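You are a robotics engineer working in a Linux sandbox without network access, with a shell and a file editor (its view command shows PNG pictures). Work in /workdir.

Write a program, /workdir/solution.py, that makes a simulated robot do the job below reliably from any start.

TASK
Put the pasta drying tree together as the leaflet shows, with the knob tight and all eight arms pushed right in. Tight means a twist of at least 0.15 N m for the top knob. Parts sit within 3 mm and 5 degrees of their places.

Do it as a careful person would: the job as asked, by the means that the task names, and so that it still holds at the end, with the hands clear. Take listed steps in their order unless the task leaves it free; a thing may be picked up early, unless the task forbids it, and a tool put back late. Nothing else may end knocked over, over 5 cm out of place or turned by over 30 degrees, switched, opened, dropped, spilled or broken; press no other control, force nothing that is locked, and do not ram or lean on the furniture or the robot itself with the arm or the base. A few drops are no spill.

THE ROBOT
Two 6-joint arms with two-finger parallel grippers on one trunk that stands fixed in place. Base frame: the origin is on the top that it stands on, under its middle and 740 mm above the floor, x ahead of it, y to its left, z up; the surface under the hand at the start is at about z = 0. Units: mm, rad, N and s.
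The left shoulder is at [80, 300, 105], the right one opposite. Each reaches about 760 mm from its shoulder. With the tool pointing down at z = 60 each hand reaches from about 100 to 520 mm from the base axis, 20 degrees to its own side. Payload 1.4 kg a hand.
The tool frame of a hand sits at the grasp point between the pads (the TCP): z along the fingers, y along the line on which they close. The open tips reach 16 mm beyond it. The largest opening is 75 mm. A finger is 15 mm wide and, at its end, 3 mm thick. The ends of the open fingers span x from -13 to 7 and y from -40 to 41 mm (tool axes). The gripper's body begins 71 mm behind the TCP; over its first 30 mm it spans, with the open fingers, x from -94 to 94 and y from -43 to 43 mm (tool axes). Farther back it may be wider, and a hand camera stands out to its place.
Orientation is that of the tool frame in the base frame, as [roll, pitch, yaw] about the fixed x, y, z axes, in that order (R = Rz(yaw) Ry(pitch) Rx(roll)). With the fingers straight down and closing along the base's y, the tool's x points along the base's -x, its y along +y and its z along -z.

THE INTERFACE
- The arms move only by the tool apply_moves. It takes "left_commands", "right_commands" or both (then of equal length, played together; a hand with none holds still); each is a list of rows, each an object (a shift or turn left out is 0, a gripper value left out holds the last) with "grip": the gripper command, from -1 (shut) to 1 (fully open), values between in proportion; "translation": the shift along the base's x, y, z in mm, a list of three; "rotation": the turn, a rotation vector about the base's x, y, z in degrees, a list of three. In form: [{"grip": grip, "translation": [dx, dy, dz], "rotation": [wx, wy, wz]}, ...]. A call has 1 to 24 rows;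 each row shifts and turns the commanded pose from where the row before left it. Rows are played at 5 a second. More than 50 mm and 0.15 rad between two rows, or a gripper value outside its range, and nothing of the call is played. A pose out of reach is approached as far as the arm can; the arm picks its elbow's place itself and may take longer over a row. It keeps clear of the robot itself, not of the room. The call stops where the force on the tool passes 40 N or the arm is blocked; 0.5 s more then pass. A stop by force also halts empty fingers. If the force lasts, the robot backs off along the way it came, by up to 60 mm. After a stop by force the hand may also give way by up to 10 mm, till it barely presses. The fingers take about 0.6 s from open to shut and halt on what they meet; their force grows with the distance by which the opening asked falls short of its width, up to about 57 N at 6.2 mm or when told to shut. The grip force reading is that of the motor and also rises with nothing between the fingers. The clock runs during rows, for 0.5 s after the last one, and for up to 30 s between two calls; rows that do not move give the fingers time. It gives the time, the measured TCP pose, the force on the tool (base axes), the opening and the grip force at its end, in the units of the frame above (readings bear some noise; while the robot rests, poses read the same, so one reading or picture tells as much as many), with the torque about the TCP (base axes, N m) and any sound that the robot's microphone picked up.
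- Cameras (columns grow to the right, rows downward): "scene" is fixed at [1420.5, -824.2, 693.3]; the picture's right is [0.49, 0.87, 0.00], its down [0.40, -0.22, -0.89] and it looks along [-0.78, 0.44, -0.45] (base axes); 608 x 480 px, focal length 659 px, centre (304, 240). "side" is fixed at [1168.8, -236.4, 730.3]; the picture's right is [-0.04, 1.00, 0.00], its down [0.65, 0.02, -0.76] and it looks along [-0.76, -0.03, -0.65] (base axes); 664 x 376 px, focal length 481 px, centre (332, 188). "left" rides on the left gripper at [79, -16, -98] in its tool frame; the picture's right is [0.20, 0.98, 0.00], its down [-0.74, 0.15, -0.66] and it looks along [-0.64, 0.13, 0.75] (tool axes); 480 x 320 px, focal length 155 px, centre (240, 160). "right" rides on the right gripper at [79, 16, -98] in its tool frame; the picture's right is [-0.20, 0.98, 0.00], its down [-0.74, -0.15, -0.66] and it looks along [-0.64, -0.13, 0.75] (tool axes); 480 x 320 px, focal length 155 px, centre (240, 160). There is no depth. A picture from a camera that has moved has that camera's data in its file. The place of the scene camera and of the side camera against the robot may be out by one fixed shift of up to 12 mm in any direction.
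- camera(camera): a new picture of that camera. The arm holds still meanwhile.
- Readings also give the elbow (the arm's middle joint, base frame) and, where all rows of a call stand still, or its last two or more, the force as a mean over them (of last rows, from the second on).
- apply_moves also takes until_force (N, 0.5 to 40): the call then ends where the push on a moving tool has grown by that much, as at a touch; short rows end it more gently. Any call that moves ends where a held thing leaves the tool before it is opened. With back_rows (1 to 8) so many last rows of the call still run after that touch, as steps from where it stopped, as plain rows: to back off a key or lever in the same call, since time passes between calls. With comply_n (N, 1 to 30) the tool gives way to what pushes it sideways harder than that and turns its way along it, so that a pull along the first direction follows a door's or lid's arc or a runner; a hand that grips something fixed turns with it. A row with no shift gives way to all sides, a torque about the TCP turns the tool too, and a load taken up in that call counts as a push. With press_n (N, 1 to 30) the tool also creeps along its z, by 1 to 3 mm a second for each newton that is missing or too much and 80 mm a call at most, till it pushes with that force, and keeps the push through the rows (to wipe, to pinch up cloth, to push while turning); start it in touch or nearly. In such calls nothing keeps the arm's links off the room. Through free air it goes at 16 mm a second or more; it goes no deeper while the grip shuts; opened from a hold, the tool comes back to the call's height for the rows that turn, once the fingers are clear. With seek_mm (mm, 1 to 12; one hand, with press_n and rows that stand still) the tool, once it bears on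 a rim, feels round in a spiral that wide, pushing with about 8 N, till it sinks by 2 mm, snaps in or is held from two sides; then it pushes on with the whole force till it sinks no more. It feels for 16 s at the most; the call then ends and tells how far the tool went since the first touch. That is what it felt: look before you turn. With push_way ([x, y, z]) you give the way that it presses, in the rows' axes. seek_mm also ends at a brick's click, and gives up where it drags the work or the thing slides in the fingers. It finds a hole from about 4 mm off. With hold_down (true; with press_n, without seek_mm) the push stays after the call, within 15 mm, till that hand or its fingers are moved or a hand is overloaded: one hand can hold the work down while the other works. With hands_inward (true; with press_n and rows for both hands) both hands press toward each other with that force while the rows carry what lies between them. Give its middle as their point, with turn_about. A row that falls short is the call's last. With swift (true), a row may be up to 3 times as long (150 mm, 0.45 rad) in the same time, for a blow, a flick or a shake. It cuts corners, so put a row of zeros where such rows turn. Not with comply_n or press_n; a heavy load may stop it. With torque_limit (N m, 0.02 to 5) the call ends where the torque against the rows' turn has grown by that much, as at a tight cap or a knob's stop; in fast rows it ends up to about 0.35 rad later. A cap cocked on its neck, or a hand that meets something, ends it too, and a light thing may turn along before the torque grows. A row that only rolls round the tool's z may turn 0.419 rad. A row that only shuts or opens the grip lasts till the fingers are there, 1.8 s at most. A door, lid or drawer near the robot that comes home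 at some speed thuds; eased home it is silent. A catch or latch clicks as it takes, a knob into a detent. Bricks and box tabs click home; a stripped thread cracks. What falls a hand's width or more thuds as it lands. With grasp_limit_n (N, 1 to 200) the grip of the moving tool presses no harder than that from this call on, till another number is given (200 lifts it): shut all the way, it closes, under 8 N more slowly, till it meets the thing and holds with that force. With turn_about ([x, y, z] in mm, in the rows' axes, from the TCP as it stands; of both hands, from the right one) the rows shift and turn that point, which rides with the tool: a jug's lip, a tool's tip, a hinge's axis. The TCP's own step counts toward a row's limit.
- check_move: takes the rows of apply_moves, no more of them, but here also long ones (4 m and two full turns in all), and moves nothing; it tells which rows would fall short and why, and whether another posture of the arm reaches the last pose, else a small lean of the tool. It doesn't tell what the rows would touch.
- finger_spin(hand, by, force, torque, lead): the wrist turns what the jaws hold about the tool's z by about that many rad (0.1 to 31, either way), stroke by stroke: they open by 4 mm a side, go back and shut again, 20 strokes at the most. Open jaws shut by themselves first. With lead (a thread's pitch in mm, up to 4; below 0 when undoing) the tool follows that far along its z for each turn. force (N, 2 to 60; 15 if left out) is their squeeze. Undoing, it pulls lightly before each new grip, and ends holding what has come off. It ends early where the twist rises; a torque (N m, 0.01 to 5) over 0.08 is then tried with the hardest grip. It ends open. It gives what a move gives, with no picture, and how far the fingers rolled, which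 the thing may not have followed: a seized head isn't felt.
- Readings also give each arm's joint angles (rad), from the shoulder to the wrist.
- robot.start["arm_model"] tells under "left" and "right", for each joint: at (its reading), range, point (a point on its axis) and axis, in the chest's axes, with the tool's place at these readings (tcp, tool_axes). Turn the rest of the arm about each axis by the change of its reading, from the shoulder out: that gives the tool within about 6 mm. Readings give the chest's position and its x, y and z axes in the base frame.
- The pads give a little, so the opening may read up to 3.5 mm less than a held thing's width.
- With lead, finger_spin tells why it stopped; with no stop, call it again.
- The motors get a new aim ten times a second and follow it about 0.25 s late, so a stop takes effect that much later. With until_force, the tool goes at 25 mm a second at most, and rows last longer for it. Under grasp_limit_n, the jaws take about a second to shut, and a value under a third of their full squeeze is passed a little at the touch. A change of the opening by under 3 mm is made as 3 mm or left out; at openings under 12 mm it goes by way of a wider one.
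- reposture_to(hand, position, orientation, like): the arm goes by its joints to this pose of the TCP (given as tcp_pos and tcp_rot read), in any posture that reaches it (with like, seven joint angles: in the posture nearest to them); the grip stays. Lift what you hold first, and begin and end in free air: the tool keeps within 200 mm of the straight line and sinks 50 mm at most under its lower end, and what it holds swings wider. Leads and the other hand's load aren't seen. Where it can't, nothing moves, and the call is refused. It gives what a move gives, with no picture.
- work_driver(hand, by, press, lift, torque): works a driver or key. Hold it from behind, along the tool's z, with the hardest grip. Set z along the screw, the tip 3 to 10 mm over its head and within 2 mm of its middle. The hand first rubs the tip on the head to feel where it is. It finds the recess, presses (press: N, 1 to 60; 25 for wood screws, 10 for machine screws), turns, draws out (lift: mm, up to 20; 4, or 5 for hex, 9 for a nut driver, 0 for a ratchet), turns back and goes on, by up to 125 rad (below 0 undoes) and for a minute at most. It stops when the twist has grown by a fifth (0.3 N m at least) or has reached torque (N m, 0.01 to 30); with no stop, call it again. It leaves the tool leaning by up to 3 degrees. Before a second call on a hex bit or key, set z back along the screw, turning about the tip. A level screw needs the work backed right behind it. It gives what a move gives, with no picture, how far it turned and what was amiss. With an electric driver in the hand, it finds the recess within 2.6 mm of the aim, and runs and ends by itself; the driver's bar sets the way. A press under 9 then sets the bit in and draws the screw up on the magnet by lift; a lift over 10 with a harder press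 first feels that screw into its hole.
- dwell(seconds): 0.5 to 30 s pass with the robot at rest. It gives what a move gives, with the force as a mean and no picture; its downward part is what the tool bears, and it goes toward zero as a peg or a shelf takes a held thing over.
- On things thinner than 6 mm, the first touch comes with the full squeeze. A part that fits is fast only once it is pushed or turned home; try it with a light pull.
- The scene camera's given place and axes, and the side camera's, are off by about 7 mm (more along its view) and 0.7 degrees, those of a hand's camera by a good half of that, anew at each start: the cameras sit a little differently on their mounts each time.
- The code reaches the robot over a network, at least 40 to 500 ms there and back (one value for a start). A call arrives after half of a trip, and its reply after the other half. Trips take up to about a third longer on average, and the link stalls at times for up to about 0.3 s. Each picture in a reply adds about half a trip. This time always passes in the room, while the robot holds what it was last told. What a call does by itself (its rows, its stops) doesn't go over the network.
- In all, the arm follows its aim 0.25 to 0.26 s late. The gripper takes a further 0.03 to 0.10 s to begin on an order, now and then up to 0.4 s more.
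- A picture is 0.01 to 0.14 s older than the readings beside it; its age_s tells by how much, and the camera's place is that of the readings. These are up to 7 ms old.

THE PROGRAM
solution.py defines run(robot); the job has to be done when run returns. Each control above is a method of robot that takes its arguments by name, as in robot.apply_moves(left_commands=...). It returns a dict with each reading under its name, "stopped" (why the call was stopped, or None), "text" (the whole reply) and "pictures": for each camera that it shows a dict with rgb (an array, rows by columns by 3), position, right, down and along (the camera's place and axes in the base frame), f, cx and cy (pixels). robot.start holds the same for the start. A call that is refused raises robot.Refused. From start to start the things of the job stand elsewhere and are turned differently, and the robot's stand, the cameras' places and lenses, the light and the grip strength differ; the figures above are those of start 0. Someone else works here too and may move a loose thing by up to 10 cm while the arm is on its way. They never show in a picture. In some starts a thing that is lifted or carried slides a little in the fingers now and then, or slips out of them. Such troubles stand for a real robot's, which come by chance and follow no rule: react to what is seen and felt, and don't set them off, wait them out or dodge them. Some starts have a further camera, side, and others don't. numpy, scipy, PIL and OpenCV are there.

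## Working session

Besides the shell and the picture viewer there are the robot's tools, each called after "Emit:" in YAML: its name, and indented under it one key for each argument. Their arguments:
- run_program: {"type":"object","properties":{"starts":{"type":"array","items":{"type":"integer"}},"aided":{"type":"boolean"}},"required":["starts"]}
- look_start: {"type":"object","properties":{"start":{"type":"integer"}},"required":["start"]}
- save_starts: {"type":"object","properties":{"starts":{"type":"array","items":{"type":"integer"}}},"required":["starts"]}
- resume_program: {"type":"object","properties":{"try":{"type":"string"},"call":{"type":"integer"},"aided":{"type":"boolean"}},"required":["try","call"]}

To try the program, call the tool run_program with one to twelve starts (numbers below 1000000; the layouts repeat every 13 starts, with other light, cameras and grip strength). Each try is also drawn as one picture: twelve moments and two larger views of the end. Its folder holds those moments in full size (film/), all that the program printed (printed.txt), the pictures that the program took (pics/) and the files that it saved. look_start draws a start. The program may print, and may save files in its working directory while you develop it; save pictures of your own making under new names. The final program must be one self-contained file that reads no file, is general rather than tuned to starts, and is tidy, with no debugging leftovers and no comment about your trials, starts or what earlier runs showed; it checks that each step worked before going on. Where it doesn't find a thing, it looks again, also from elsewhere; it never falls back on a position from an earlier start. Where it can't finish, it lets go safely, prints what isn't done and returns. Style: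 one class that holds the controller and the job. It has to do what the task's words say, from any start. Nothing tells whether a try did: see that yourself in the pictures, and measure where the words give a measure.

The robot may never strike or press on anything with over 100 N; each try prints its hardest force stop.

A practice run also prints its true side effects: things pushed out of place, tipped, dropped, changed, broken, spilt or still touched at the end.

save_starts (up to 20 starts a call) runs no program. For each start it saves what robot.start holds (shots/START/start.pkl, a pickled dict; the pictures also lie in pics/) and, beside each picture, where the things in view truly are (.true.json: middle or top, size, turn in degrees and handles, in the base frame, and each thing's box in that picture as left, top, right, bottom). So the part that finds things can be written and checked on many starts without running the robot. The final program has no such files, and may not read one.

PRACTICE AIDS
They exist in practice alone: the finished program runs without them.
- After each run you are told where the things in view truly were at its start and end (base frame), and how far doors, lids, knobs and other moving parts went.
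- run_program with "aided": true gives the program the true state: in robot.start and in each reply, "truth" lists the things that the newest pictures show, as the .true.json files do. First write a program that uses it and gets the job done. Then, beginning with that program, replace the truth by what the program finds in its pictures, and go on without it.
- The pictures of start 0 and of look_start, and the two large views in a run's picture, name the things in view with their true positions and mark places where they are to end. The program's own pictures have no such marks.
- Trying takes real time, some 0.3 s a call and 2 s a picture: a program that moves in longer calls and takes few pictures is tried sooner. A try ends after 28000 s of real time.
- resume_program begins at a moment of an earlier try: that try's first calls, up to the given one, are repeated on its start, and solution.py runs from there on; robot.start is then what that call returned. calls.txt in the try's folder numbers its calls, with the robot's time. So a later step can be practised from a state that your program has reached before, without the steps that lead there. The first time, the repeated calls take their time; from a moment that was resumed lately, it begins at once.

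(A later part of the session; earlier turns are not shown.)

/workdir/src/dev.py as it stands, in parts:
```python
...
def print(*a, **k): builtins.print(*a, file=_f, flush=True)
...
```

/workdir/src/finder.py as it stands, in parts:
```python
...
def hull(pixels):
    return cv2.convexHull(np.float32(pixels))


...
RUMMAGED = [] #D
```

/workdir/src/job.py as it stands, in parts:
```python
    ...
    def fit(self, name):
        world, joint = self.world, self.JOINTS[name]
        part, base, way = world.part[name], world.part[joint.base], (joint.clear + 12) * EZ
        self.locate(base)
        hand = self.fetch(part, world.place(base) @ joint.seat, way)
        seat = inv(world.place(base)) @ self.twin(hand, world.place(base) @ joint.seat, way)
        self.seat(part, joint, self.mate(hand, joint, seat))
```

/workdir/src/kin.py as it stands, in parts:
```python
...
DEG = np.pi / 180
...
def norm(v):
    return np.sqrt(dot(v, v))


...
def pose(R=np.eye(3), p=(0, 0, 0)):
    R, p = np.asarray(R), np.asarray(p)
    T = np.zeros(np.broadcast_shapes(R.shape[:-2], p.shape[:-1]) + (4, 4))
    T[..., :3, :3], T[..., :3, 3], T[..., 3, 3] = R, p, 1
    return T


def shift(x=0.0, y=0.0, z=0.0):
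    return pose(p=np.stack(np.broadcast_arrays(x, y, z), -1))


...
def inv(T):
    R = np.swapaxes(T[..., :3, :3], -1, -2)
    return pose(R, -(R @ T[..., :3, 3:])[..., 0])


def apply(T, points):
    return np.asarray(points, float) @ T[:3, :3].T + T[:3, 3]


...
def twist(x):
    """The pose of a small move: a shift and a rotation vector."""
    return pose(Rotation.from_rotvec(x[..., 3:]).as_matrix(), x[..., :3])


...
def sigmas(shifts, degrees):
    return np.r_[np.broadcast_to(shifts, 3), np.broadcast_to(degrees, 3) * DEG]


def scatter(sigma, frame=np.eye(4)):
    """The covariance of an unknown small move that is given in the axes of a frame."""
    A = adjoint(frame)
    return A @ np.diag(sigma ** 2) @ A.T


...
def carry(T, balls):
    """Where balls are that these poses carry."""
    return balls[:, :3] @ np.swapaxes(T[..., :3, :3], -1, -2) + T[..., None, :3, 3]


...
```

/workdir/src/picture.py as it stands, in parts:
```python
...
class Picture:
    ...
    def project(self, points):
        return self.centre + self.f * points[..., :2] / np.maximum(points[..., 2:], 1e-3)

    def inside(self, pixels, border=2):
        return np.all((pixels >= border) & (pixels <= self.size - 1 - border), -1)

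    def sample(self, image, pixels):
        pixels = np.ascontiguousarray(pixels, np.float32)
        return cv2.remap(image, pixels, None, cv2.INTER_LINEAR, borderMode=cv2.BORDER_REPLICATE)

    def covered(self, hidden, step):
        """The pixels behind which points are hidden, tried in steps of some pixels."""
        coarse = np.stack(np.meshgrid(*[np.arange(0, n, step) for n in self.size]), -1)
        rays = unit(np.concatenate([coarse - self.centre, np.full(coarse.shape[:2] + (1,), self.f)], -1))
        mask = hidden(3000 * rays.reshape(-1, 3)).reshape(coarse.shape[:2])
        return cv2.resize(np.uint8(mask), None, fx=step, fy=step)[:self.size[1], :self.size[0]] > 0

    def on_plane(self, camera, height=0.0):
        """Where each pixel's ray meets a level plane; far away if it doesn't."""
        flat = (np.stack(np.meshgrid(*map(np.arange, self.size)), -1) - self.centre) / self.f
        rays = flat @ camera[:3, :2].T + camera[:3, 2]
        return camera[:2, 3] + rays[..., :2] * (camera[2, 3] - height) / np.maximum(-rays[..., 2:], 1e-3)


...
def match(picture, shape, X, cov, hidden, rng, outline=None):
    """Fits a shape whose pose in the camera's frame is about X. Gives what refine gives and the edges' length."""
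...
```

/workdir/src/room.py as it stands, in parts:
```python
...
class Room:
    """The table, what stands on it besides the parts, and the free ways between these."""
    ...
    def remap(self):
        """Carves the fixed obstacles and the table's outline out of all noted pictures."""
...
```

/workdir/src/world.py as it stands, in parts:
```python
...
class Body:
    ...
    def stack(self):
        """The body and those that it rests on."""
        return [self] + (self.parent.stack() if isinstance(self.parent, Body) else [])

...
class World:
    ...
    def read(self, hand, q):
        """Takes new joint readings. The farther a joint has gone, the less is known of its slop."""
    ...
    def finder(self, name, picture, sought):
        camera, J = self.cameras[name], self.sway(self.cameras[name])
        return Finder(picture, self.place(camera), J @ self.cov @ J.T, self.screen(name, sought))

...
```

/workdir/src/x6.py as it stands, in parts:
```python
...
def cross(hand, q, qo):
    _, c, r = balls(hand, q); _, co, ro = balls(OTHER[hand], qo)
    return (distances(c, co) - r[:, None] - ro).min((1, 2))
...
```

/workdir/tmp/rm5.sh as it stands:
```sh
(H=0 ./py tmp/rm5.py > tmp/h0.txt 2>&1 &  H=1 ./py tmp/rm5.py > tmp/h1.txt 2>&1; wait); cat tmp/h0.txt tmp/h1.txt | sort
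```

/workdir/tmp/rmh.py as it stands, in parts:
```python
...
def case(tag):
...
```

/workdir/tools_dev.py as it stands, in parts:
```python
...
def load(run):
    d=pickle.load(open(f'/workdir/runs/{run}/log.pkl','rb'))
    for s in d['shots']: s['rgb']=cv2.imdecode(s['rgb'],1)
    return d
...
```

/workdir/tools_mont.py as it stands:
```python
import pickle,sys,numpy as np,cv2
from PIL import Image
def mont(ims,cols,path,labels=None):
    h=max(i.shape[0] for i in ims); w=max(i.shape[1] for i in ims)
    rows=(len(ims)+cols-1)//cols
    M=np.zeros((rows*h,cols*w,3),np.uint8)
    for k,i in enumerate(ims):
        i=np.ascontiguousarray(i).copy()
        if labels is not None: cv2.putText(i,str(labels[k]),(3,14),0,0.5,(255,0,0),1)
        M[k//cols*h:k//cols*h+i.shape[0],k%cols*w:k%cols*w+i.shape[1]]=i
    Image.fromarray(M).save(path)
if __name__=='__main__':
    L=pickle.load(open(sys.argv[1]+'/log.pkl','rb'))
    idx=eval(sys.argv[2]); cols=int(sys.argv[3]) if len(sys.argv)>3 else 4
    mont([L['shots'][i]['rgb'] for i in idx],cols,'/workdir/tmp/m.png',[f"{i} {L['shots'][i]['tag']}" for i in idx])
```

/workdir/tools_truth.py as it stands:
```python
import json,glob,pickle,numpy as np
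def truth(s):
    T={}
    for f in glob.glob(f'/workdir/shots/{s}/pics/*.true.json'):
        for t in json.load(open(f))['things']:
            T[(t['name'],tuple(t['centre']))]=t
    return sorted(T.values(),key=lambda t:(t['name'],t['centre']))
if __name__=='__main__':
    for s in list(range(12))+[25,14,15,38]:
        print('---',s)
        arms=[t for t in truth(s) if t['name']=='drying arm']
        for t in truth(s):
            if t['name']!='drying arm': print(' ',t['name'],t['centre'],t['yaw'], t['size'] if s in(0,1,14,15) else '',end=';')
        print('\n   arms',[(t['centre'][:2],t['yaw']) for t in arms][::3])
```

```bash
cd /workdir && cat > tmp/rmx.py <<'EOF'
LAM=float(os.environ.get('LAM',1)); NS=int(os.environ.get('NS',60))
def votes(self, space, colour, table):
    picture, back = self.picture, inv(self.camera)
    colours = picture.colours
    stray = cv2.dilate(np.uint8(picture.covered(self.hidden, 2)), np.ones((3, 3))) == 0
    top = table(picture.on_plane(self.camera)) > 0
    shown = cv2.morphologyEx(np.uint8(top & (colours['table'] > 0.5)), cv2.MORPH_OPEN, np.ones((7, 7)))
    bare = np.zeros_like(shown)
    if shown.any():
        cv2.fillConvexPoly(bare, np.int32(hull(np.argwhere(shown)[:, ::-1])), 1)
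    S = np.float32(colours[colour] * (0.25 + 0.75 * (bare & top & stray)) - 2 * colours['table'] * stray)
    E = np.float32(cv2.GaussianBlur(picture.edges.max(0) * cv2.dilate(colours[colour], np.ones((3, 3))), (0, 0), 1))
    S = np.dstack([S, E])
    out = []
    for slab in space:
        seen = apply(back, slab); pixels = picture.project(seen)
        out.append(picture.sample(S, pixels.clip(-1, 1000)) * (picture.inside(pixels) * (seen[..., 2] > 20))[..., None])
    return np.array(out)

def rummage(shape, finders, place, table, rng):
    cell, size, corner = 3.0, (160, 160, 38), place - [240, 240, 6]
    space = corner + cell * np.moveaxis(np.indices(size), 0, -1)
    V, E = np.moveaxis(sum(votes(finder, space, shape.colour, table) for finder in finders) / len(finders), -1, 0).copy()
    V[..., :2] = -2
    if not np.any(V > 0.4):
        return None
    probes, centred = shape.probes(rng) - shape.middle, shift(*-shape.middle)
    inner, rims = probes[:-40], rng.choice(shape.edges[:, 0], 80) - shape.middle
    def mean(field, points, T):
        cells = np.moveaxis((carry(T, points) - corner) / cell, -1, 0)
        return ndimage.map_coordinates(field, cells, order=1, mode='nearest').mean(-1)
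    def fill(T):
        return mean(V, probes, T)
    def score(T):
        return fill(T) + LAM * mean(E, rims, T)
    seeds = pose(Rotation.random(20000, rng).as_matrix(), rng.choice(space[V > 0.4], 20000))
    poses = seeds[np.argsort(-np.concatenate([fill(s) for s in np.split(seeds, 10)]))[:NS]]
    reach = np.r_[1, 1, 1, 1 / np.sqrt(np.mean(norm(np.cross(probes[:, None], np.eye(3))) ** 2, 0))]
    for step in np.geomspace(9, 0.6, 22):
        moves = twist(np.vstack([np.zeros(6), step * reach * rng.standard_normal((50, 6))]))
        trials = poses[:, None] @ moves
        poses = trials[np.arange(len(poses)), score(trials).argmax(1)]
    best, cov = (0.6, None), scatter(sigmas(2, np.minimum(1.5 * reach[3:] / DEG, 6)), inv(centred))
    for T in poses[np.argsort(-score(poses))[:25:2]]:
        fits = [fit for finder in finders
                if (fit := match(finder.picture, shape, inv(finder.camera) @ T @ centred, cov, finder.hidden, rng))]
        if len(fits) > 1 and fill(T) > 0.25:
            share = np.average([fit[1] for fit in fits], weights=[fit[4] for fit in fits])
            x = np.linalg.solve(sum(fit[2] for fit in fits) + np.linalg.inv(cov), sum(fit[3] for fit in fits))
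            RUMMAGED.append((share, fill(T), T @ centred @ twist(x)))
            best = max(best, (share, T @ centred @ twist(x)), key=lambda scored: scored[0])
    return best[1]
EOF
bash tmp/rm5.sh | cut -c1-130
```

```text
0_067 upper foot d= 12 4.2s ok  err [4. 0. 0.] tilt 0/0  |  0.96/0.62/4 0.95/0.62/4 0.95/0.61/4 0.95/0.62/4 0.95/0.62/4
0_077 upper foot d= 11 4.0s ok  err [ 4. -0.  1.] tilt 0/0  |  0.97/0.68/4 0.97/0.68/4 0.97/0.68/4 0.97/0.66/4 0.97/0.68/4
0_087 upper foot d= 81 4.0s NONE  |  0.48/0.60/12 0.47/0.59/17 0.47/0.60/12 0.46/0.61/20 0.45/0.59/17
0_134 upper foot d= 12 3.9s ok  err [ 4. -1.  0.] tilt 0/0  |  0.95/0.47/4 0.95/0.47/4 0.94/0.50/4 0.94/0.49/4 0.94/0.50/4
0_190 dowel      d=  6 3.1s ok  err [ 6. -4. -0.] tilt 89/90  |  0.92/0.59/7 0.92/0.56/7 0.90/0.57/5 0.82/0.52/10 0.82/0.53/11
0_201 dowel      d= 53 3.1s ok  err [-7. -5.  0.] tilt 90/90  |  0.86/0.48/9 0.84/0.47/18 0.82/0.44/26 0.82/0.45/27 0.81/0.44/28
0_212 dowel      d= 62 3.1s ok  err [ 6. -3.  0.] tilt 90/90  |  0.95/0.45/7 0.91/0.43/5 0.91/0.46/5 0.91/0.46/5 0.90/0.43/4
0_261 dowel      d=  6 3.1s ok  err [ 6. -3.  1.] tilt 90/90  |  0.91/0.57/7 0.74/0.40/30 0.72/0.40/30 0.72/0.40/30
0_273 dowel      d= 53 3.0s ok  err [ 5. -4.  0.] tilt 89/90  |  0.92/0.59/7 0.87/0.46/14 0.86/0.51/17 0.84/0.44/28 0.84/0.45/29
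0_283 dowel      d= 62 3.1s ok  err [ 6. -4. -0.] tilt 91/90  |  0.93/0.54/7 0.92/0.54/13 0.90/0.49/14 0.90/0.53/7 0.88/0.53/13
0_504 pale hub   d=  8 3.6s ok  err [ 8.  1. -0.] tilt 91/90  |  0.96/0.91/8 0.96/0.90/8 0.95/0.90/8 0.95/0.90/8 0.95/0.91/8
1_074 knob       d=  3 2.7s ok  err [ 4.  2. -0.] tilt 96/90  |  0.86/0.81/5 0.64/0.83/7 0.62/0.82/6 0.61/0.84/6 0.61/0.84/6
1_202 dowel      d=  5 2.9s NONE  |  0.56/0.47/144 0.56/0.48/143 0.56/0.47/144 0.55/0.47/144 0.55/0.47/143
1_254 dowel      d=  5 3.2s ok  err [-11.  13.   0.] tilt 85/86  |  0.80/0.43/17 0.80/0.42/17 0.79/0.43/12 0.79/0.42/11 0.78/0.42/
1_313 dowel      d=  5 2.9s ok  err [3. 4. 1.] tilt 86/86  |  0.86/0.48/5 0.86/0.49/4 0.86/0.49/4 0.85/0.44/4 0.84/0.51/4
1_470 pale hub   d= 19 3.6s ok  err [3. 4. 0.] tilt 89/90  |  0.96/0.75/5 0.96/0.75/5 0.96/0.76/5 0.96/0.75/5 0.83/0.76/5
1_531 pale hub   d= 19 3.2s NONE  |  
1_598 pale hub   d=  5 3.3s ok  err [ 2.  5. -0.] tilt 180/180  |  0.98/0.85/6 0.98/0.86/6 0.98/0.84/6 0.98/0.82/6 0.98/0.86/6
5_065 post       d= 10 3.3s ok  err [-10.  -1.   0.] tilt 90/90  |  0.98/0.68/10 0.98/0.65/10 0.97/0.67/10 0.96/0.67/8 0.88/0.60/5
5_115 collar     d= 10 3.0s ok  err [-10.  -3.   1.] tilt 93/90  |  0.92/0.50/11 0.92/0.51/11 0.91/0.51/10 0.91/0.50/10 0.90/0.46/
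5_173 upper foot d= 11 4.0s ok  err [-9. -3.  1.] tilt 1/1  |  0.97/0.67/10 0.97/0.62/10 0.97/0.62/10 0.97/0.67/10 0.97/0.66/10
5_231 knob       d= -1 2.7s BAD err [ 402. -304.   15.] tilt 95/None  |  0.86/0.28/-1 0.83/0.28/-1 0.83/0.29/-1 0.59/0.27/-1 0.52/
5_442 dowel      d= 19 2.6s ok  err [-8. -2.  2.] tilt 108/107  |  0.86/0.52/9 0.86/0.53/9 0.79/0.37/54 0.78/0.37/56 0.78/0.37/64
8_073 upper foot d= 31 3.7s ok  err [-8.  0.  1.] tilt 90/90  |  0.96/0.85/8 0.95/0.86/8 0.36/0.39/151 0.34/0.49/139 0.33/0.46/159
8_085 upper foot d=  9 3.5s ok  err [-7.  1.  1.] tilt 90/90  |  0.95/0.81/7 0.59/0.77/13 0.41/0.73/69 0.41/0.74/74 0.41/0.73/69
8_098 upper foot d= 18 3.3s ok  err [-7.  0.  1.] tilt 90/90  |  0.97/0.86/7 0.97/0.85/7 0.96/0.86/7 0.96/0.85/7 0.96/0.86/7
8_162 upper foot d= 34 3.4s ok  err [-6. -0. -0.] tilt 90/90  |  0.93/0.72/6 0.93/0.71/6 0.93/0.71/6 0.92/0.74/6 0.92/0.74/6
8_172 upper foot d=  9 3.5s ok  err [-7.  0. -0.] tilt 90/90  |  0.94/0.81/7 0.94/0.84/7 0.81/0.80/7 0.45/0.70/72 0.43/0.70/72
8_182 upper foot d= 20 3.4s ok  err [-7.  1.  1.] tilt 90/90  |  0.93/0.77/7 0.40/0.69/70 0.39/0.64/66 0.36/0.56/145 0.36/0.60/148
8_449 dark hub   d=  7 3.8s NONE  |  0.49/0.59/18 0.43/0.55/28 0.40/0.56/19 0.40/0.56/21 0.39/0.56/22
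8_460 dark hub   d= 83 3.2s ok  err [-4.  3. -0.] tilt 170/11  |  0.93/0.39/5 0.93/0.43/5 0.50/0.49/20 0.49/0.50/21 0.47/0.50/7
8_470 dark hub   d=317 3.7s NONE  |  0.45/0.68/332 0.43/0.68/324 0.43/0.69/335 0.43/0.69/350 0.43/0.74/275
8_547 dark hub   d=  8 3.9s NONE  |  0.53/0.54/23 0.49/0.52/18 0.48/0.56/17 0.48/0.56/18 0.46/0.56/16
8_557 dark hub   d= 81 3.3s ok  err [-4.  2. -1.] tilt 10/11  |  0.88/0.34/4 0.57/0.36/9 0.55/0.38/9 0.54/0.36/23 0.54/0.35/23
8_567 dark hub   d=323 3.5s NONE  |  0.46/0.73/332 0.46/0.77/305 0.46/0.75/322 0.45/0.73/329 0.45/0.73/338
9_070 dowel      d= 33 3.0s ok  err [-1. -3. -0.] tilt 90/90  |  0.69/0.74/4 0.69/0.75/4 0.67/0.66/12 0.67/0.64/12 0.67/0.75/3
9_160 pale hub   d=  8 3.4s ok  err [-6. -4.  0.] tilt 1/0  |  0.97/0.89/7 0.96/0.91/7 0.96/0.90/7 0.96/0.88/7 0.96/0.91/7
9_235 collar     d= 56 2.9s ok  err [-7. -1.  1.] tilt 91/90  |  0.97/0.52/7 0.97/0.51/8 0.96/0.50/8 0.95/0.48/7 0.95/0.48/8
peak MB 366
peak MB 366
```

```bash
cd /workdir && python3 - <<'EOF'
s=open('tmp/rmx.py').read()
s=s.replace("""    for step in np.geomspace(9, 0.6, 22):
        moves = twist(np.vstack([np.zeros(6), step * reach * rng.standard_normal((50, 6))]))
        trials = poses[:, None] @ moves
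        poses = trials[np.arange(len(poses)), score(trials).argmax(1)]
""","""    def climb(poses, steps):
        for step in steps:
            moves = twist(np.vstack([np.zeros(6), step * reach * rng.standard_normal((50, 6))]))
            trials = poses[:, None] @ moves
            poses = trials[np.arange(len(poses)), score(trials).argmax(1)]
        return poses[np.argsort(-score(poses))]
    poses = climb(poses, np.geomspace(9, 1.5, 12))
    turned = (poses[:20:4, None] @ pose(Rotation.create_group('O').as_matrix())).reshape(-1, 4, 4)
    poses = climb(np.vstack([poses[:20], turned[np.argsort(-fill(turned))[:60]]]), np.geomspace(6, 0.6, 16))
""").replace("best, cov = (0.6, None)","best, cov = (0.65, None)").replace("poses[np.argsort(-score(poses))[:25:2]]","poses[:36:3]")
open('tmp/rmx.py','w').write(s)
EOF
for l in 1 2; do echo LAM $l; LAM=$l N=2 bash tmp/rm5.sh | grep -v -E '8_470|8_567|5_231' > tmp/o.txt; grep -c ' ok ' tmp/o.txt; grep -v ' ok ' tmp/o.txt | cut -c1-130; done
```

```text
LAM 1
57
0_087 upper foot d= 81 3.6s NONE  |  0.51/0.58/18 0.50/0.59/17 0.48/0.59/21 0.47/0.58/19 0.47/0.60/13
0_261 dowel      d=  6 3.6s BAD err [-24.  -8.   1.] tilt 90/90  |  0.75/0.39/25 0.74/0.40/28 0.74/0.40/30 0.73/0.40/30 0.73/0.41/
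0_283 dowel      d= 62 3.4s BAD err [16. -5. -4.] tilt 98/90  |  0.94/0.54/18 0.94/0.56/7 0.92/0.56/7 0.91/0.52/8 0.90/0.49/11
1_074 knob       d=  3 3.3s NONE  |  0.61/0.85/6 0.61/0.85/6 0.61/0.82/6 0.61/0.83/5 0.60/0.83/6
1_074 knob       d=  3 3.3s NONE  |  0.61/0.85/6 0.61/0.85/6 0.61/0.83/6 0.61/0.83/6 0.61/0.84/7
1_202 dowel      d=  5 3.2s NONE  |  0.56/0.48/144 0.55/0.48/144 0.55/0.49/135 0.54/0.49/126 0.54/0.49/135
1_202 dowel      d=  5 3.4s NONE  |  0.56/0.48/145 0.55/0.48/144 0.55/0.47/144 0.55/0.49/134 0.55/0.48/135
1_531 pale hub   d= 19 3.7s NONE  |  
1_531 pale hub   d= 19 3.8s NONE  |  
8_449 dark hub   d=  7 3.9s NONE  |  0.44/0.55/27 0.44/0.56/29 0.43/0.59/18 0.43/0.55/26 0.40/0.56/16
8_449 dark hub   d=  7 4.4s NONE  |  0.50/0.54/17 0.42/0.55/17 0.39/0.59/19 0.37/0.57/19 0.37/0.57/21
8_547 dark hub   d=  8 3.8s NONE  |  0.56/0.62/16 0.55/0.61/18 0.53/0.54/13 0.52/0.55/13 0.52/0.57/18
8_547 dark hub   d=  8 4.1s NONE  |  0.56/0.60/19 0.54/0.59/17 0.53/0.57/17 0.51/0.58/19 0.49/0.58/19
peak MB 367
peak MB 373
LAM 2
61
1_074 knob       d=  3 3.3s NONE  |  0.60/0.84/7 0.60/0.80/5 0.60/0.78/5 0.59/0.83/6 0.59/0.82/4
1_074 knob       d=  3 3.3s NONE  |  0.64/0.83/6 0.62/0.83/6 0.61/0.82/6 0.60/0.85/5 0.59/0.83/7
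1_202 dowel      d=  5 3.1s NONE  |  0.55/0.47/135 0.55/0.47/135 0.54/0.48/135 0.42/0.47/132 0.33/0.43/161
1_202 dowel      d=  5 3.3s NONE  |  0.55/0.47/135 0.54/0.47/135 0.54/0.46/134 0.39/0.46/148 0.38/0.46/148
1_531 pale hub   d= 19 3.8s NONE  |  
1_531 pale hub   d= 19 3.9s NONE  |  
5_442 dowel      d= 19 3.3s BAD err [ 15.  61. -18.] tilt 75/107  |  0.79/0.35/66 0.79/0.36/65 0.79/0.35/67 0.79/0.36/60 0.76/0.34
8_449 dark hub   d=  7 4.1s NONE  |  0.47/0.57/18 0.47/0.52/32 0.47/0.52/27 0.39/0.55/16 0.38/0.54/15
8_547 dark hub   d=  8 4.3s NONE  |  0.53/0.55/15 0.53/0.57/19 0.50/0.56/21 0.50/0.56/14 0.50/0.53/28
peak MB 369
peak MB 372
```

```bash
cd /workdir && LAM=1.5 ./py tmp/rm5.py 1_074 1_202 1_531 8_449 | cut -c1-120 && python3 -c "
import cv2; im=cv2.imread('/workdir/tmp/m.png'); cv2.imwrite('/workdir/tmp/m.png',im[:, :])"
```

```text
1_074 knob       d=  3 3.3s NONE  |  0.64/0.85/5 0.62/0.81/7 0.61/0.84/6 0.61/0.84/6 0.60/0.82/7
1_202 dowel      d=  5 3.1s NONE  |  0.55/0.47/144 0.55/0.47/144 0.55/0.49/135 0.54/0.47/135 0.54/0.47/134
1_531 pale hub   d= 19 3.2s NONE  |  
8_449 dark hub   d=  7 3.8s NONE  |  0.50/0.59/18 0.47/0.53/30 0.46/0.55/18 0.43/0.54/25 0.41/0.55/15
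peak MB 364
```

View /workdir/tmp/m.png

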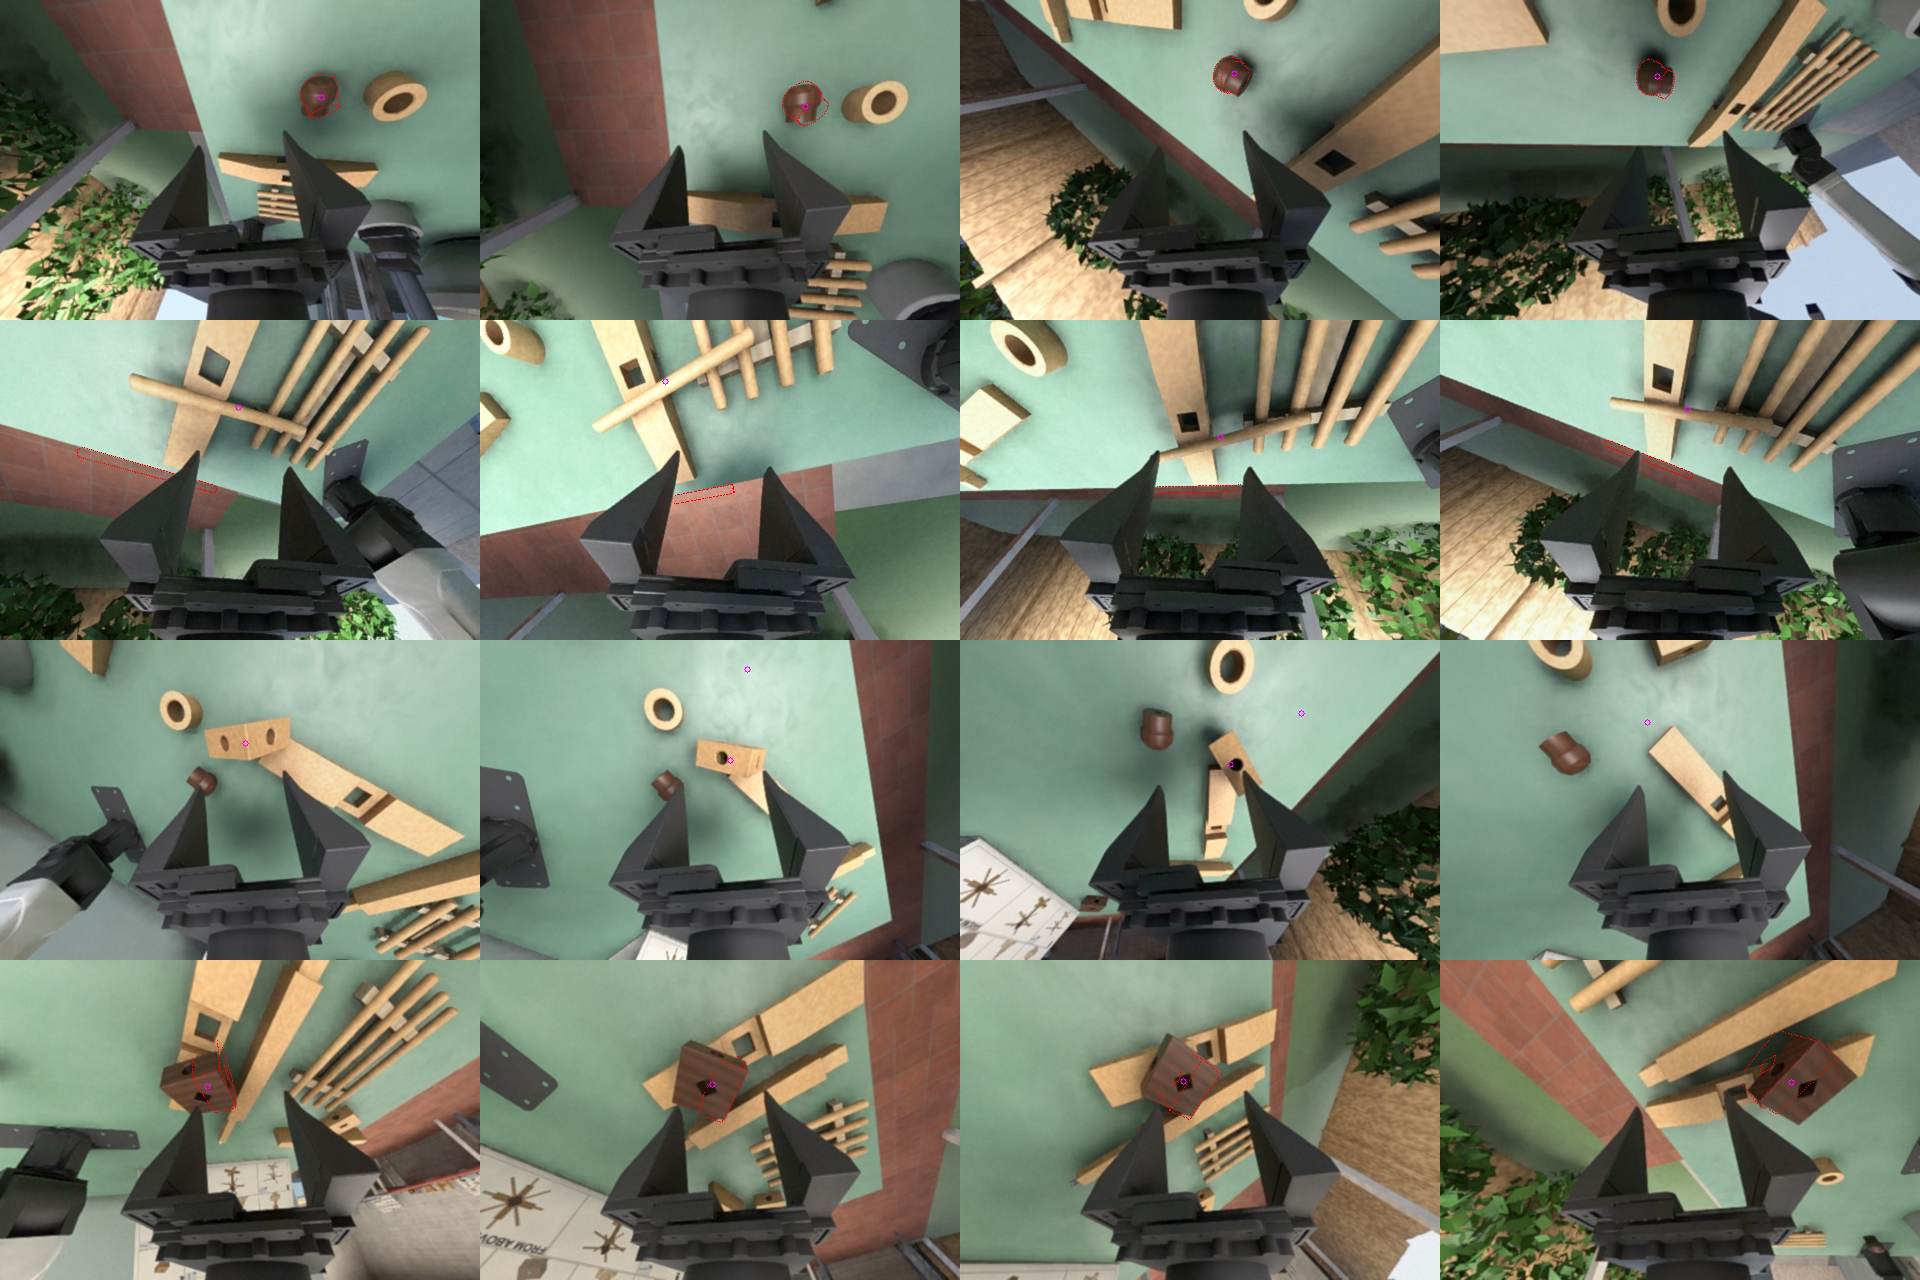

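```bash
cd /workdir && cat > tmp/rm6.py <<'EOF'
exec(open('/workdir/tmp/rmh.py').read())
rows=[]
for tag in sys.argv[1:]:
    c=case(tag); ims=[]
    table=lambda points: ndimage.map_coordinates(c['table'],np.moveaxis((points-[-400.,-1100.])/10,-1,0),order=1,mode='nearest')
    for f in c['F']:
        p=f.picture; im=np.uint8(p.image[...,::-1]).copy(); t=table(p.on_plane(f.camera))
        for lv,col in ((0,(0,0,255)),(30,(255,0,0))):
            cv2.drawContours(im,cv2.findContours(np.uint8(t>lv),cv2.RETR_LIST,cv2.CHAIN_APPROX_NONE)[0],-1,col,1)
        ims.append(im)
    rows.append(np.hstack(ims))
cv2.imwrite('/workdir/tmp/m.png',cv2.resize(np.vstack(rows),None,fx=.8,fy=.8,interpolation=cv2.INTER_AREA))
EOF
./py tmp/rm6.py 1_202 1_074 8_073
```

```text
(no output)
```

View /workdir/tmp/m.png

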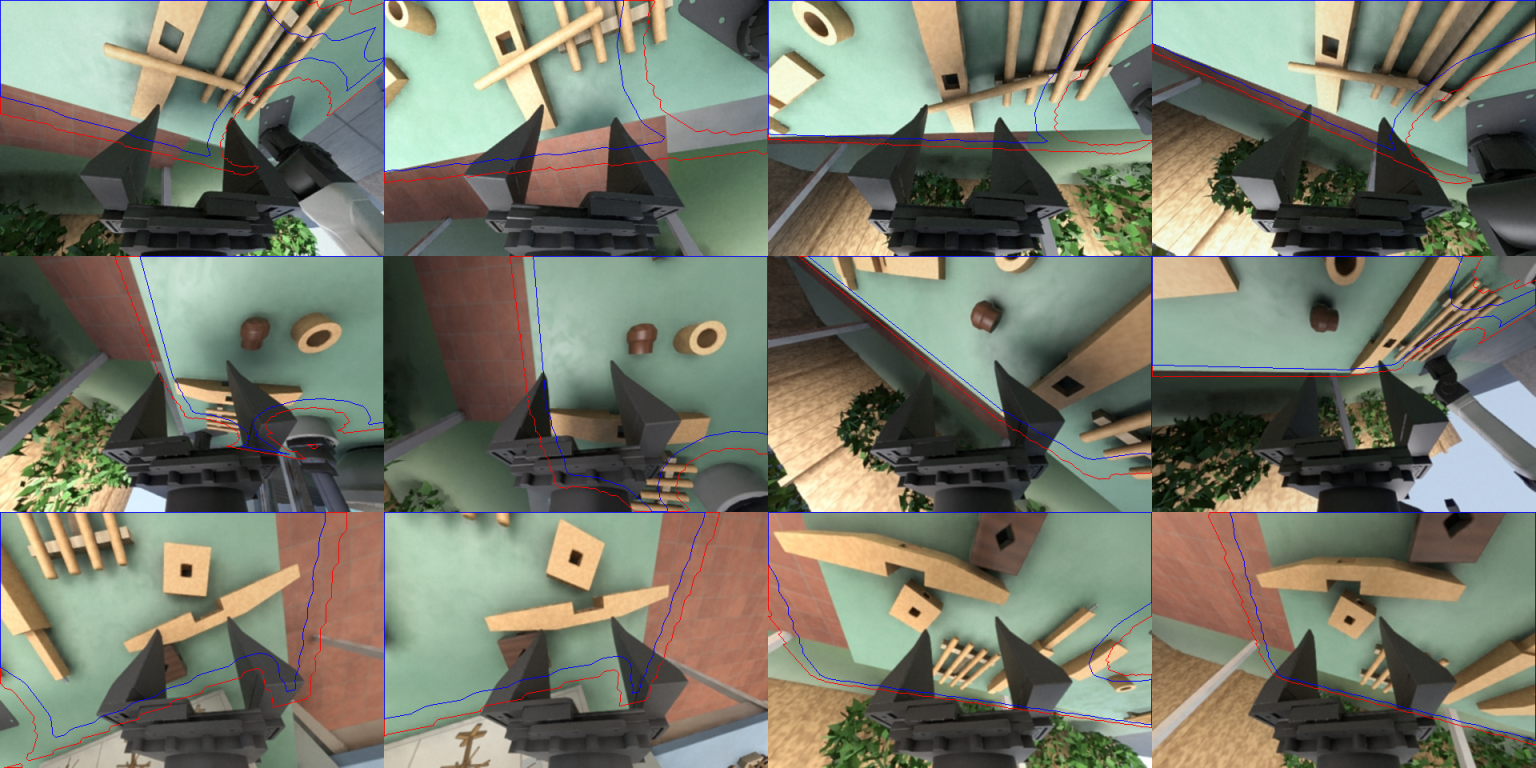

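```bash
cd /workdir && cat tmp/votes.py; cat tmp/carve.py | head -40; cat tmp/v.py; ls tmp/*.pkl tmp/*.npz 2>/dev/null; sed -n 110,213p src/room.py
```

```text
import sys; sys.argv=sys.argv[:1]
__name__='x'; exec(open('/workdir/tmp/fake.py').read()); sv=surveyed
out={}
for s in (0,1,2,3,4,5,6,7,8,9,10,11,25):
    d=sv(s); out['s%d'%s]=(s,d.room.dev[0],[(p.name,d.world.place(p)) for p in d.world.parts])
pickle.dump(out,open('tmp/votes_a.pkl','wb'))
exec(open('/workdir/tools_dev.py').read())
D={**pickle.load(open('tmp/votes_a.pkl','rb')),**pickle.load(open('tmp/votes_b.pkl','rb'))}
R=Room(None,None)
def bowl(s): return np.array([-135,205.]) if s%13 in (4,8,9) else np.array([-243,-95.])
ims=[]
for k,(s,votes,parts) in D.items():
    R.votes=lambda l:votes[1:]; R.remap(); b=bowl(s); P=np.r_[b,125]+129*rz(circle(60))[:,:3,0]; P=P[norm(P-BASE['left']-[0,0,125])>135]
    miss=np.minimum(R.lookup(R.space,P),P@R.wall[0]-R.wall[1]).max()
    im=showmap(R,truth(s)).copy()[::-1,::-1].copy(); c=(b-R.CORNER[:2])/5; cv2.circle(im,(int(c[1]),int(c[0])),26,(255,255,255)); im=im[::-1,::-1].copy(); cv2.putText(im,'%s miss %.0f'%(k,miss),(5,20),0,.7,(255,255,255)); ims.append(cv2.resize(im,None,fx=.75,fy=.75,interpolation=cv2.INTER_AREA))
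cv2.imwrite('tmp/m.png',np.vstack([np.hstack(ims[i:i+7]) for i in range(0,28,7)])[...,::-1])
import sys; sys.argv=sys.argv[:1]
__name__='x'; exec(open('/workdir/tmp/fake.py').read())
ims=[]
for s in (0,1,2,3,4,5,6,7,8,9,10,11,25):
    d=surveyed(s); W=d.world; R=d.room
    im=showmap(d.room,truth(s))[::-1,::-1].copy()
    f,E=R.leaflet_fit; c=(apply(E,[(0,-210,0),(0,210,0)])[:,:2]-R.CORNER[:2])/5
    cv2.polylines(im,[np.int32(c[:,::-1])],False,(0,255,255))
    ims.append(im[::-1,::-1].copy()); cv2.putText(ims[-1],'%d %.2f'%(s,f),(5,20),0,.7,(255,255,255))
    print(s,{k:(v[0],v[1].round(2)) for k,v in W.table_tones.items()},[(n,e and round(e)) for n,e,a in errors(W,truth(s)) if e is None or e>9])
    if s==10: v=R.dev[0][1:,:,:,0]; extra=cv2.resize(np.uint8(np.clip(np.stack([v[0],v[2],v[1]],-1)*40,0,255)),None,fx=2,fy=2,interpolation=0)[::-1,::-1]
ims+= [extra,ims[0]*0]
cv2.imwrite('tmp/m.png',np.vstack([np.hstack(ims[i:i+5]) for i in (0,5,10)])[...,::-1])
tmp/ba4.pkl
tmp/bowls.pkl
tmp/cal_005_start17.pkl
tmp/cal_005_start4.pkl
tmp/cams4.pkl
tmp/det_fixed.pkl
tmp/det_hand.pkl
tmp/drift_039_start27.pkl
tmp/drift_039_start28.pkl
tmp/drift_039_start31.pkl
tmp/drift_039_start33.pkl
tmp/ev.pkl
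tmp/plays_038_start14.pkl
tmp/plays_038_start17.pkl
tmp/plays_038_start20.pkl
tmp/plays_038_start22.pkl
tmp/plays_038_start25.pkl
tmp/plays_038_start26.pkl
tmp/rise.pkl
tmp/selfP.pkl
tmp/selfd.pkl
tmp/selfh.pkl
tmp/votes_a.pkl
tmp/votes_b.pkl
        return [(part.shape, self.world.place(part)) for part in self.world.parts if part not in skip]

    @staticmethod
    def own_room(hand, q, carried):
        """The distance from an arm to the trunk and the other base, and from what it carries to its own shoulder."""
        frames = chain(hand, q)
        centres, radii = arm_balls(frames, carried)
        fixed = [(np.eye(4), capsule) for capsule in TRUNK] + [(pose(p=BASE[OTHER[hand]]), c) for c in PLINTH]
        own = [(pose(p=BASE[hand]), capsule) for capsule in PLINTH] + list(zip(frames, SHOULDER))
        return np.min([(to_segment(centres[:, some], *np.moveaxis(carry(T, np.array([a, b], float)), -2, 0))
                        - 0.8 * radii[some]).min(1) - r
                       for some, capsules in ((slice(None), fixed), (slice(len(carried)), own))
                       for T, (a, b, r) in capsules], 0)

    def rooms(self, hand, q, carried, scene, others=()):
        """The room round an arm at these joint angles: of the hand and of the links to the things about, to the
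        robot's body, and to other balls. With no scene, only the robot counts."""
        if len(q) > 400:
            return np.concatenate([self.rooms(hand, part, carried, scene, others)
                                   for part in np.array_split(q, len(q) // 400 + 1)])
        centres, radii = arm_balls(chain(hand, q), carried)
        things, arm = np.full((2,) + centres.shape[:2], 999.0)
        if scene is not None:
            things = np.min([centres[..., 2], self.lookup(self.space, centres) - 3,
                             centres @ self.wall[0] - self.wall[1] - 10], 0)
        flat, sizes = centres.reshape(-1, 3), np.tile(radii, len(q))
        squares = dot(flat, flat)

        def within(middle, reach):
            return np.flatnonzero(squares - 2 * flat @ middle + middle @ middle < (sizes + reach + 45) ** 2)
        for shape, T in scene or ():
            near = within(apply(T, shape.middle), shape.radius)
            things.flat[near] = np.minimum(things.flat[near], to_boxes(apply(inv(T), flat[near]), shape.boxes))
        for at, extents in others:
            for some in np.array_split(np.arange(len(at)), len(at) // 24 + 1):
                middle = at[some].mean(0)
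                near = within(middle, max(norm(at[some] - middle) + extents[some]) + self.elbow_room)
                apart = (distances(at[some], flat[near]) - extents[some, None]).min(0)
                arm.flat[near] = np.minimum(arm.flat[near], apart - self.elbow_room)
        body = self.own_room(hand, q, carried)
        if (close := body < 45).any():
            read = self.world.rough_readings(hand, fk(hand, q[close]))
            body[close] = np.minimum(self.own_room(hand, read, carried),
                                     self.own_room(hand, read + self.world.errors[hand][World.OFFSET], carried) + 5)
        body = 2 * (body - self.body_room)
        for refused in self.refused[hand]:
            body = np.minimum(body, norm((q - refused) * JOINT_REACH) - 25)
        things, n = things - radii, len(carried)
        return np.stack([things[:, :n].min(1), things[:, n:].min(1), body, (arm - radii).min(1)], 1).clip(None, 45)

    def route(self, start, goal, free, margin=22.0):
        """Joint angles to go by, in straight stretches that keep clear; None if there is no way."""
        ends = np.array([start, goal])
        at_ends = free(ends)

        def passable(a, b):
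            q = np.linspace(a, b, int(norm((b - a) * JOINT_REACH) / 14) + 2)
            away = distances(q * JOINT_REACH, ends * JOINT_REACH)[..., None]
            wanted = np.minimum(margin, (np.minimum(at_ends, 0.6 * at_ends) - 1.5 + 0.08 * away).min(1))
            return np.all(free(q[::5]) > wanted[::5]) and np.all(free(q) > wanted)
        if passable(start, goal):
            return ends
        for count, spread in ((150, 0.25), (400, 0.45), (900, 0.7)):
            share = np.clip(self.rng.uniform(-0.4, 1.4, (count, 1)), 0, 1)
            nodes = start + share * (goal - start) + spread * self.rng.uniform(0.3, 1.2, (count, 1)) * (
                self.rng.standard_normal((count, 6)) * [0.7, 0.7, 0.9, 1, 1, 1] - [0, 0.6, 0.4, 0, 0, 0])
            nodes = nodes[leeway(nodes) > 1.5 * self.LEEWAY]
            nodes = np.vstack([ends, nodes[free(nodes).min(1) > margin][:160]])
            lengths = distances(nodes * JOINT_REACH, nodes * JOINT_REACH) + 30
            proven = set()
            for _ in range(count):
                costs, before = dijkstra(lengths, indices=0, return_predecessors=True)
                if np.isinf(costs[1]):
                    break
                path = [1]
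                while path[-1]:
                    path.append(before[path[-1]])
                for step in zip(path, path[1:]):
                    if step not in proven and not passable(*nodes[list(step)]):
                        lengths[step] = lengths[step[::-1]] = 0
                        break
                    proven.add(step)
                else:
                    return nodes[path[::-1]]
        return None

    def viewpoints(self, hand, target, near, far, liking, count=9000):
        """Joint angles from which the hand's camera shows a point, best first. liking rates the camera's place."""
        rng, mount = self.rng, self.world.cameras[hand].pose
        away = unit(rng.standard_normal((count, 3)))
        away[:, 2] = np.abs(away[:, 2]) * 1.15 - 0.15
        away, distance = unit(away), rng.uniform(near, far, count)
        ray = unit(np.stack([rng.uniform(-0.8, 0.8, count), rng.uniform(-0.7, -0.3, count), np.ones(count)], 1))

        def frame(z, hint):
            x = unit(np.cross(hint, z))
            return pose(np.stack([x, np.cross(z, x), z], -1))
        camera = moved(frame(-away, rng.standard_normal((count, 3))) @ inv(frame(ray, EY)),
                       target + away * distance[:, None])
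        q = ik(hand, camera @ inv(mount))
        keep = (leeway(q) > 1.6 * self.LEEWAY) & (q[:, 2] > 38 * DEG)
        cost = (2 * (distance - near) / (far - near) + ray[:, 0] ** 2 - liking(away)
                + norm((q - self.world.joints[hand]) * JOINT_REACH) / 900)[keep]
        return q[keep][np.argsort(cost)]
```

```bash
cd /workdir && cat > tmp/tb.py <<'EOF'
exec(open('/workdir/tools_dev.py').read())
D={**pickle.load(open('tmp/votes_a.pkl','rb')),**pickle.load(open('tmp/votes_b.pkl','rb'))}
print(list(D), D['s0'][1].shape)
R=Room(None,None)
ims=[]
for k,(s,votes,parts) in D.items():
    R.votes=lambda l:votes[1:]; R.remap(); b,w,t=votes[1:,:,:,0].astype(float); n=np.maximum(b+w+t,1)
    im=np.uint8(np.stack([b/n,t/n,w/n],-1)*np.minimum(n/3,1)[...,None]*255); im=cv2.resize(im,None,fx=2,fy=2,interpolation=0)
    top=cv2.resize(np.uint8(R.table>=0),None,fx=2,fy=2,interpolation=0); cv2.drawContours(im,cv2.findContours(top,cv2.RETR_EXTERNAL,cv2.CHAIN_APPROX_NONE)[0],-1,(255,255,255),1)
    im=im[::-1,::-1].copy(); cv2.putText(im,k,(5,20),0,.7,(255,255,255)); ims.append(im[20:,20:])
cv2.imwrite('tmp/m.png',np.vstack([np.hstack(ims[i:i+6]) for i in range(0,24,6)]))
EOF
./py tmp/tb.py
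```

```text
['s0', 's1', 's2', 's3', 's4', 's5', 's6', 's7', 's8', 's9', 's10', 's11', 's25', 'r14', 'r16', 'r17', 'r18', 'r19', 'r19+4', 'r20', 'r21', 'r22', 'r23', 'r23+4', 'r24', 'r25', 'r25+40', 'r26'] (4, 140, 160, 15)
```

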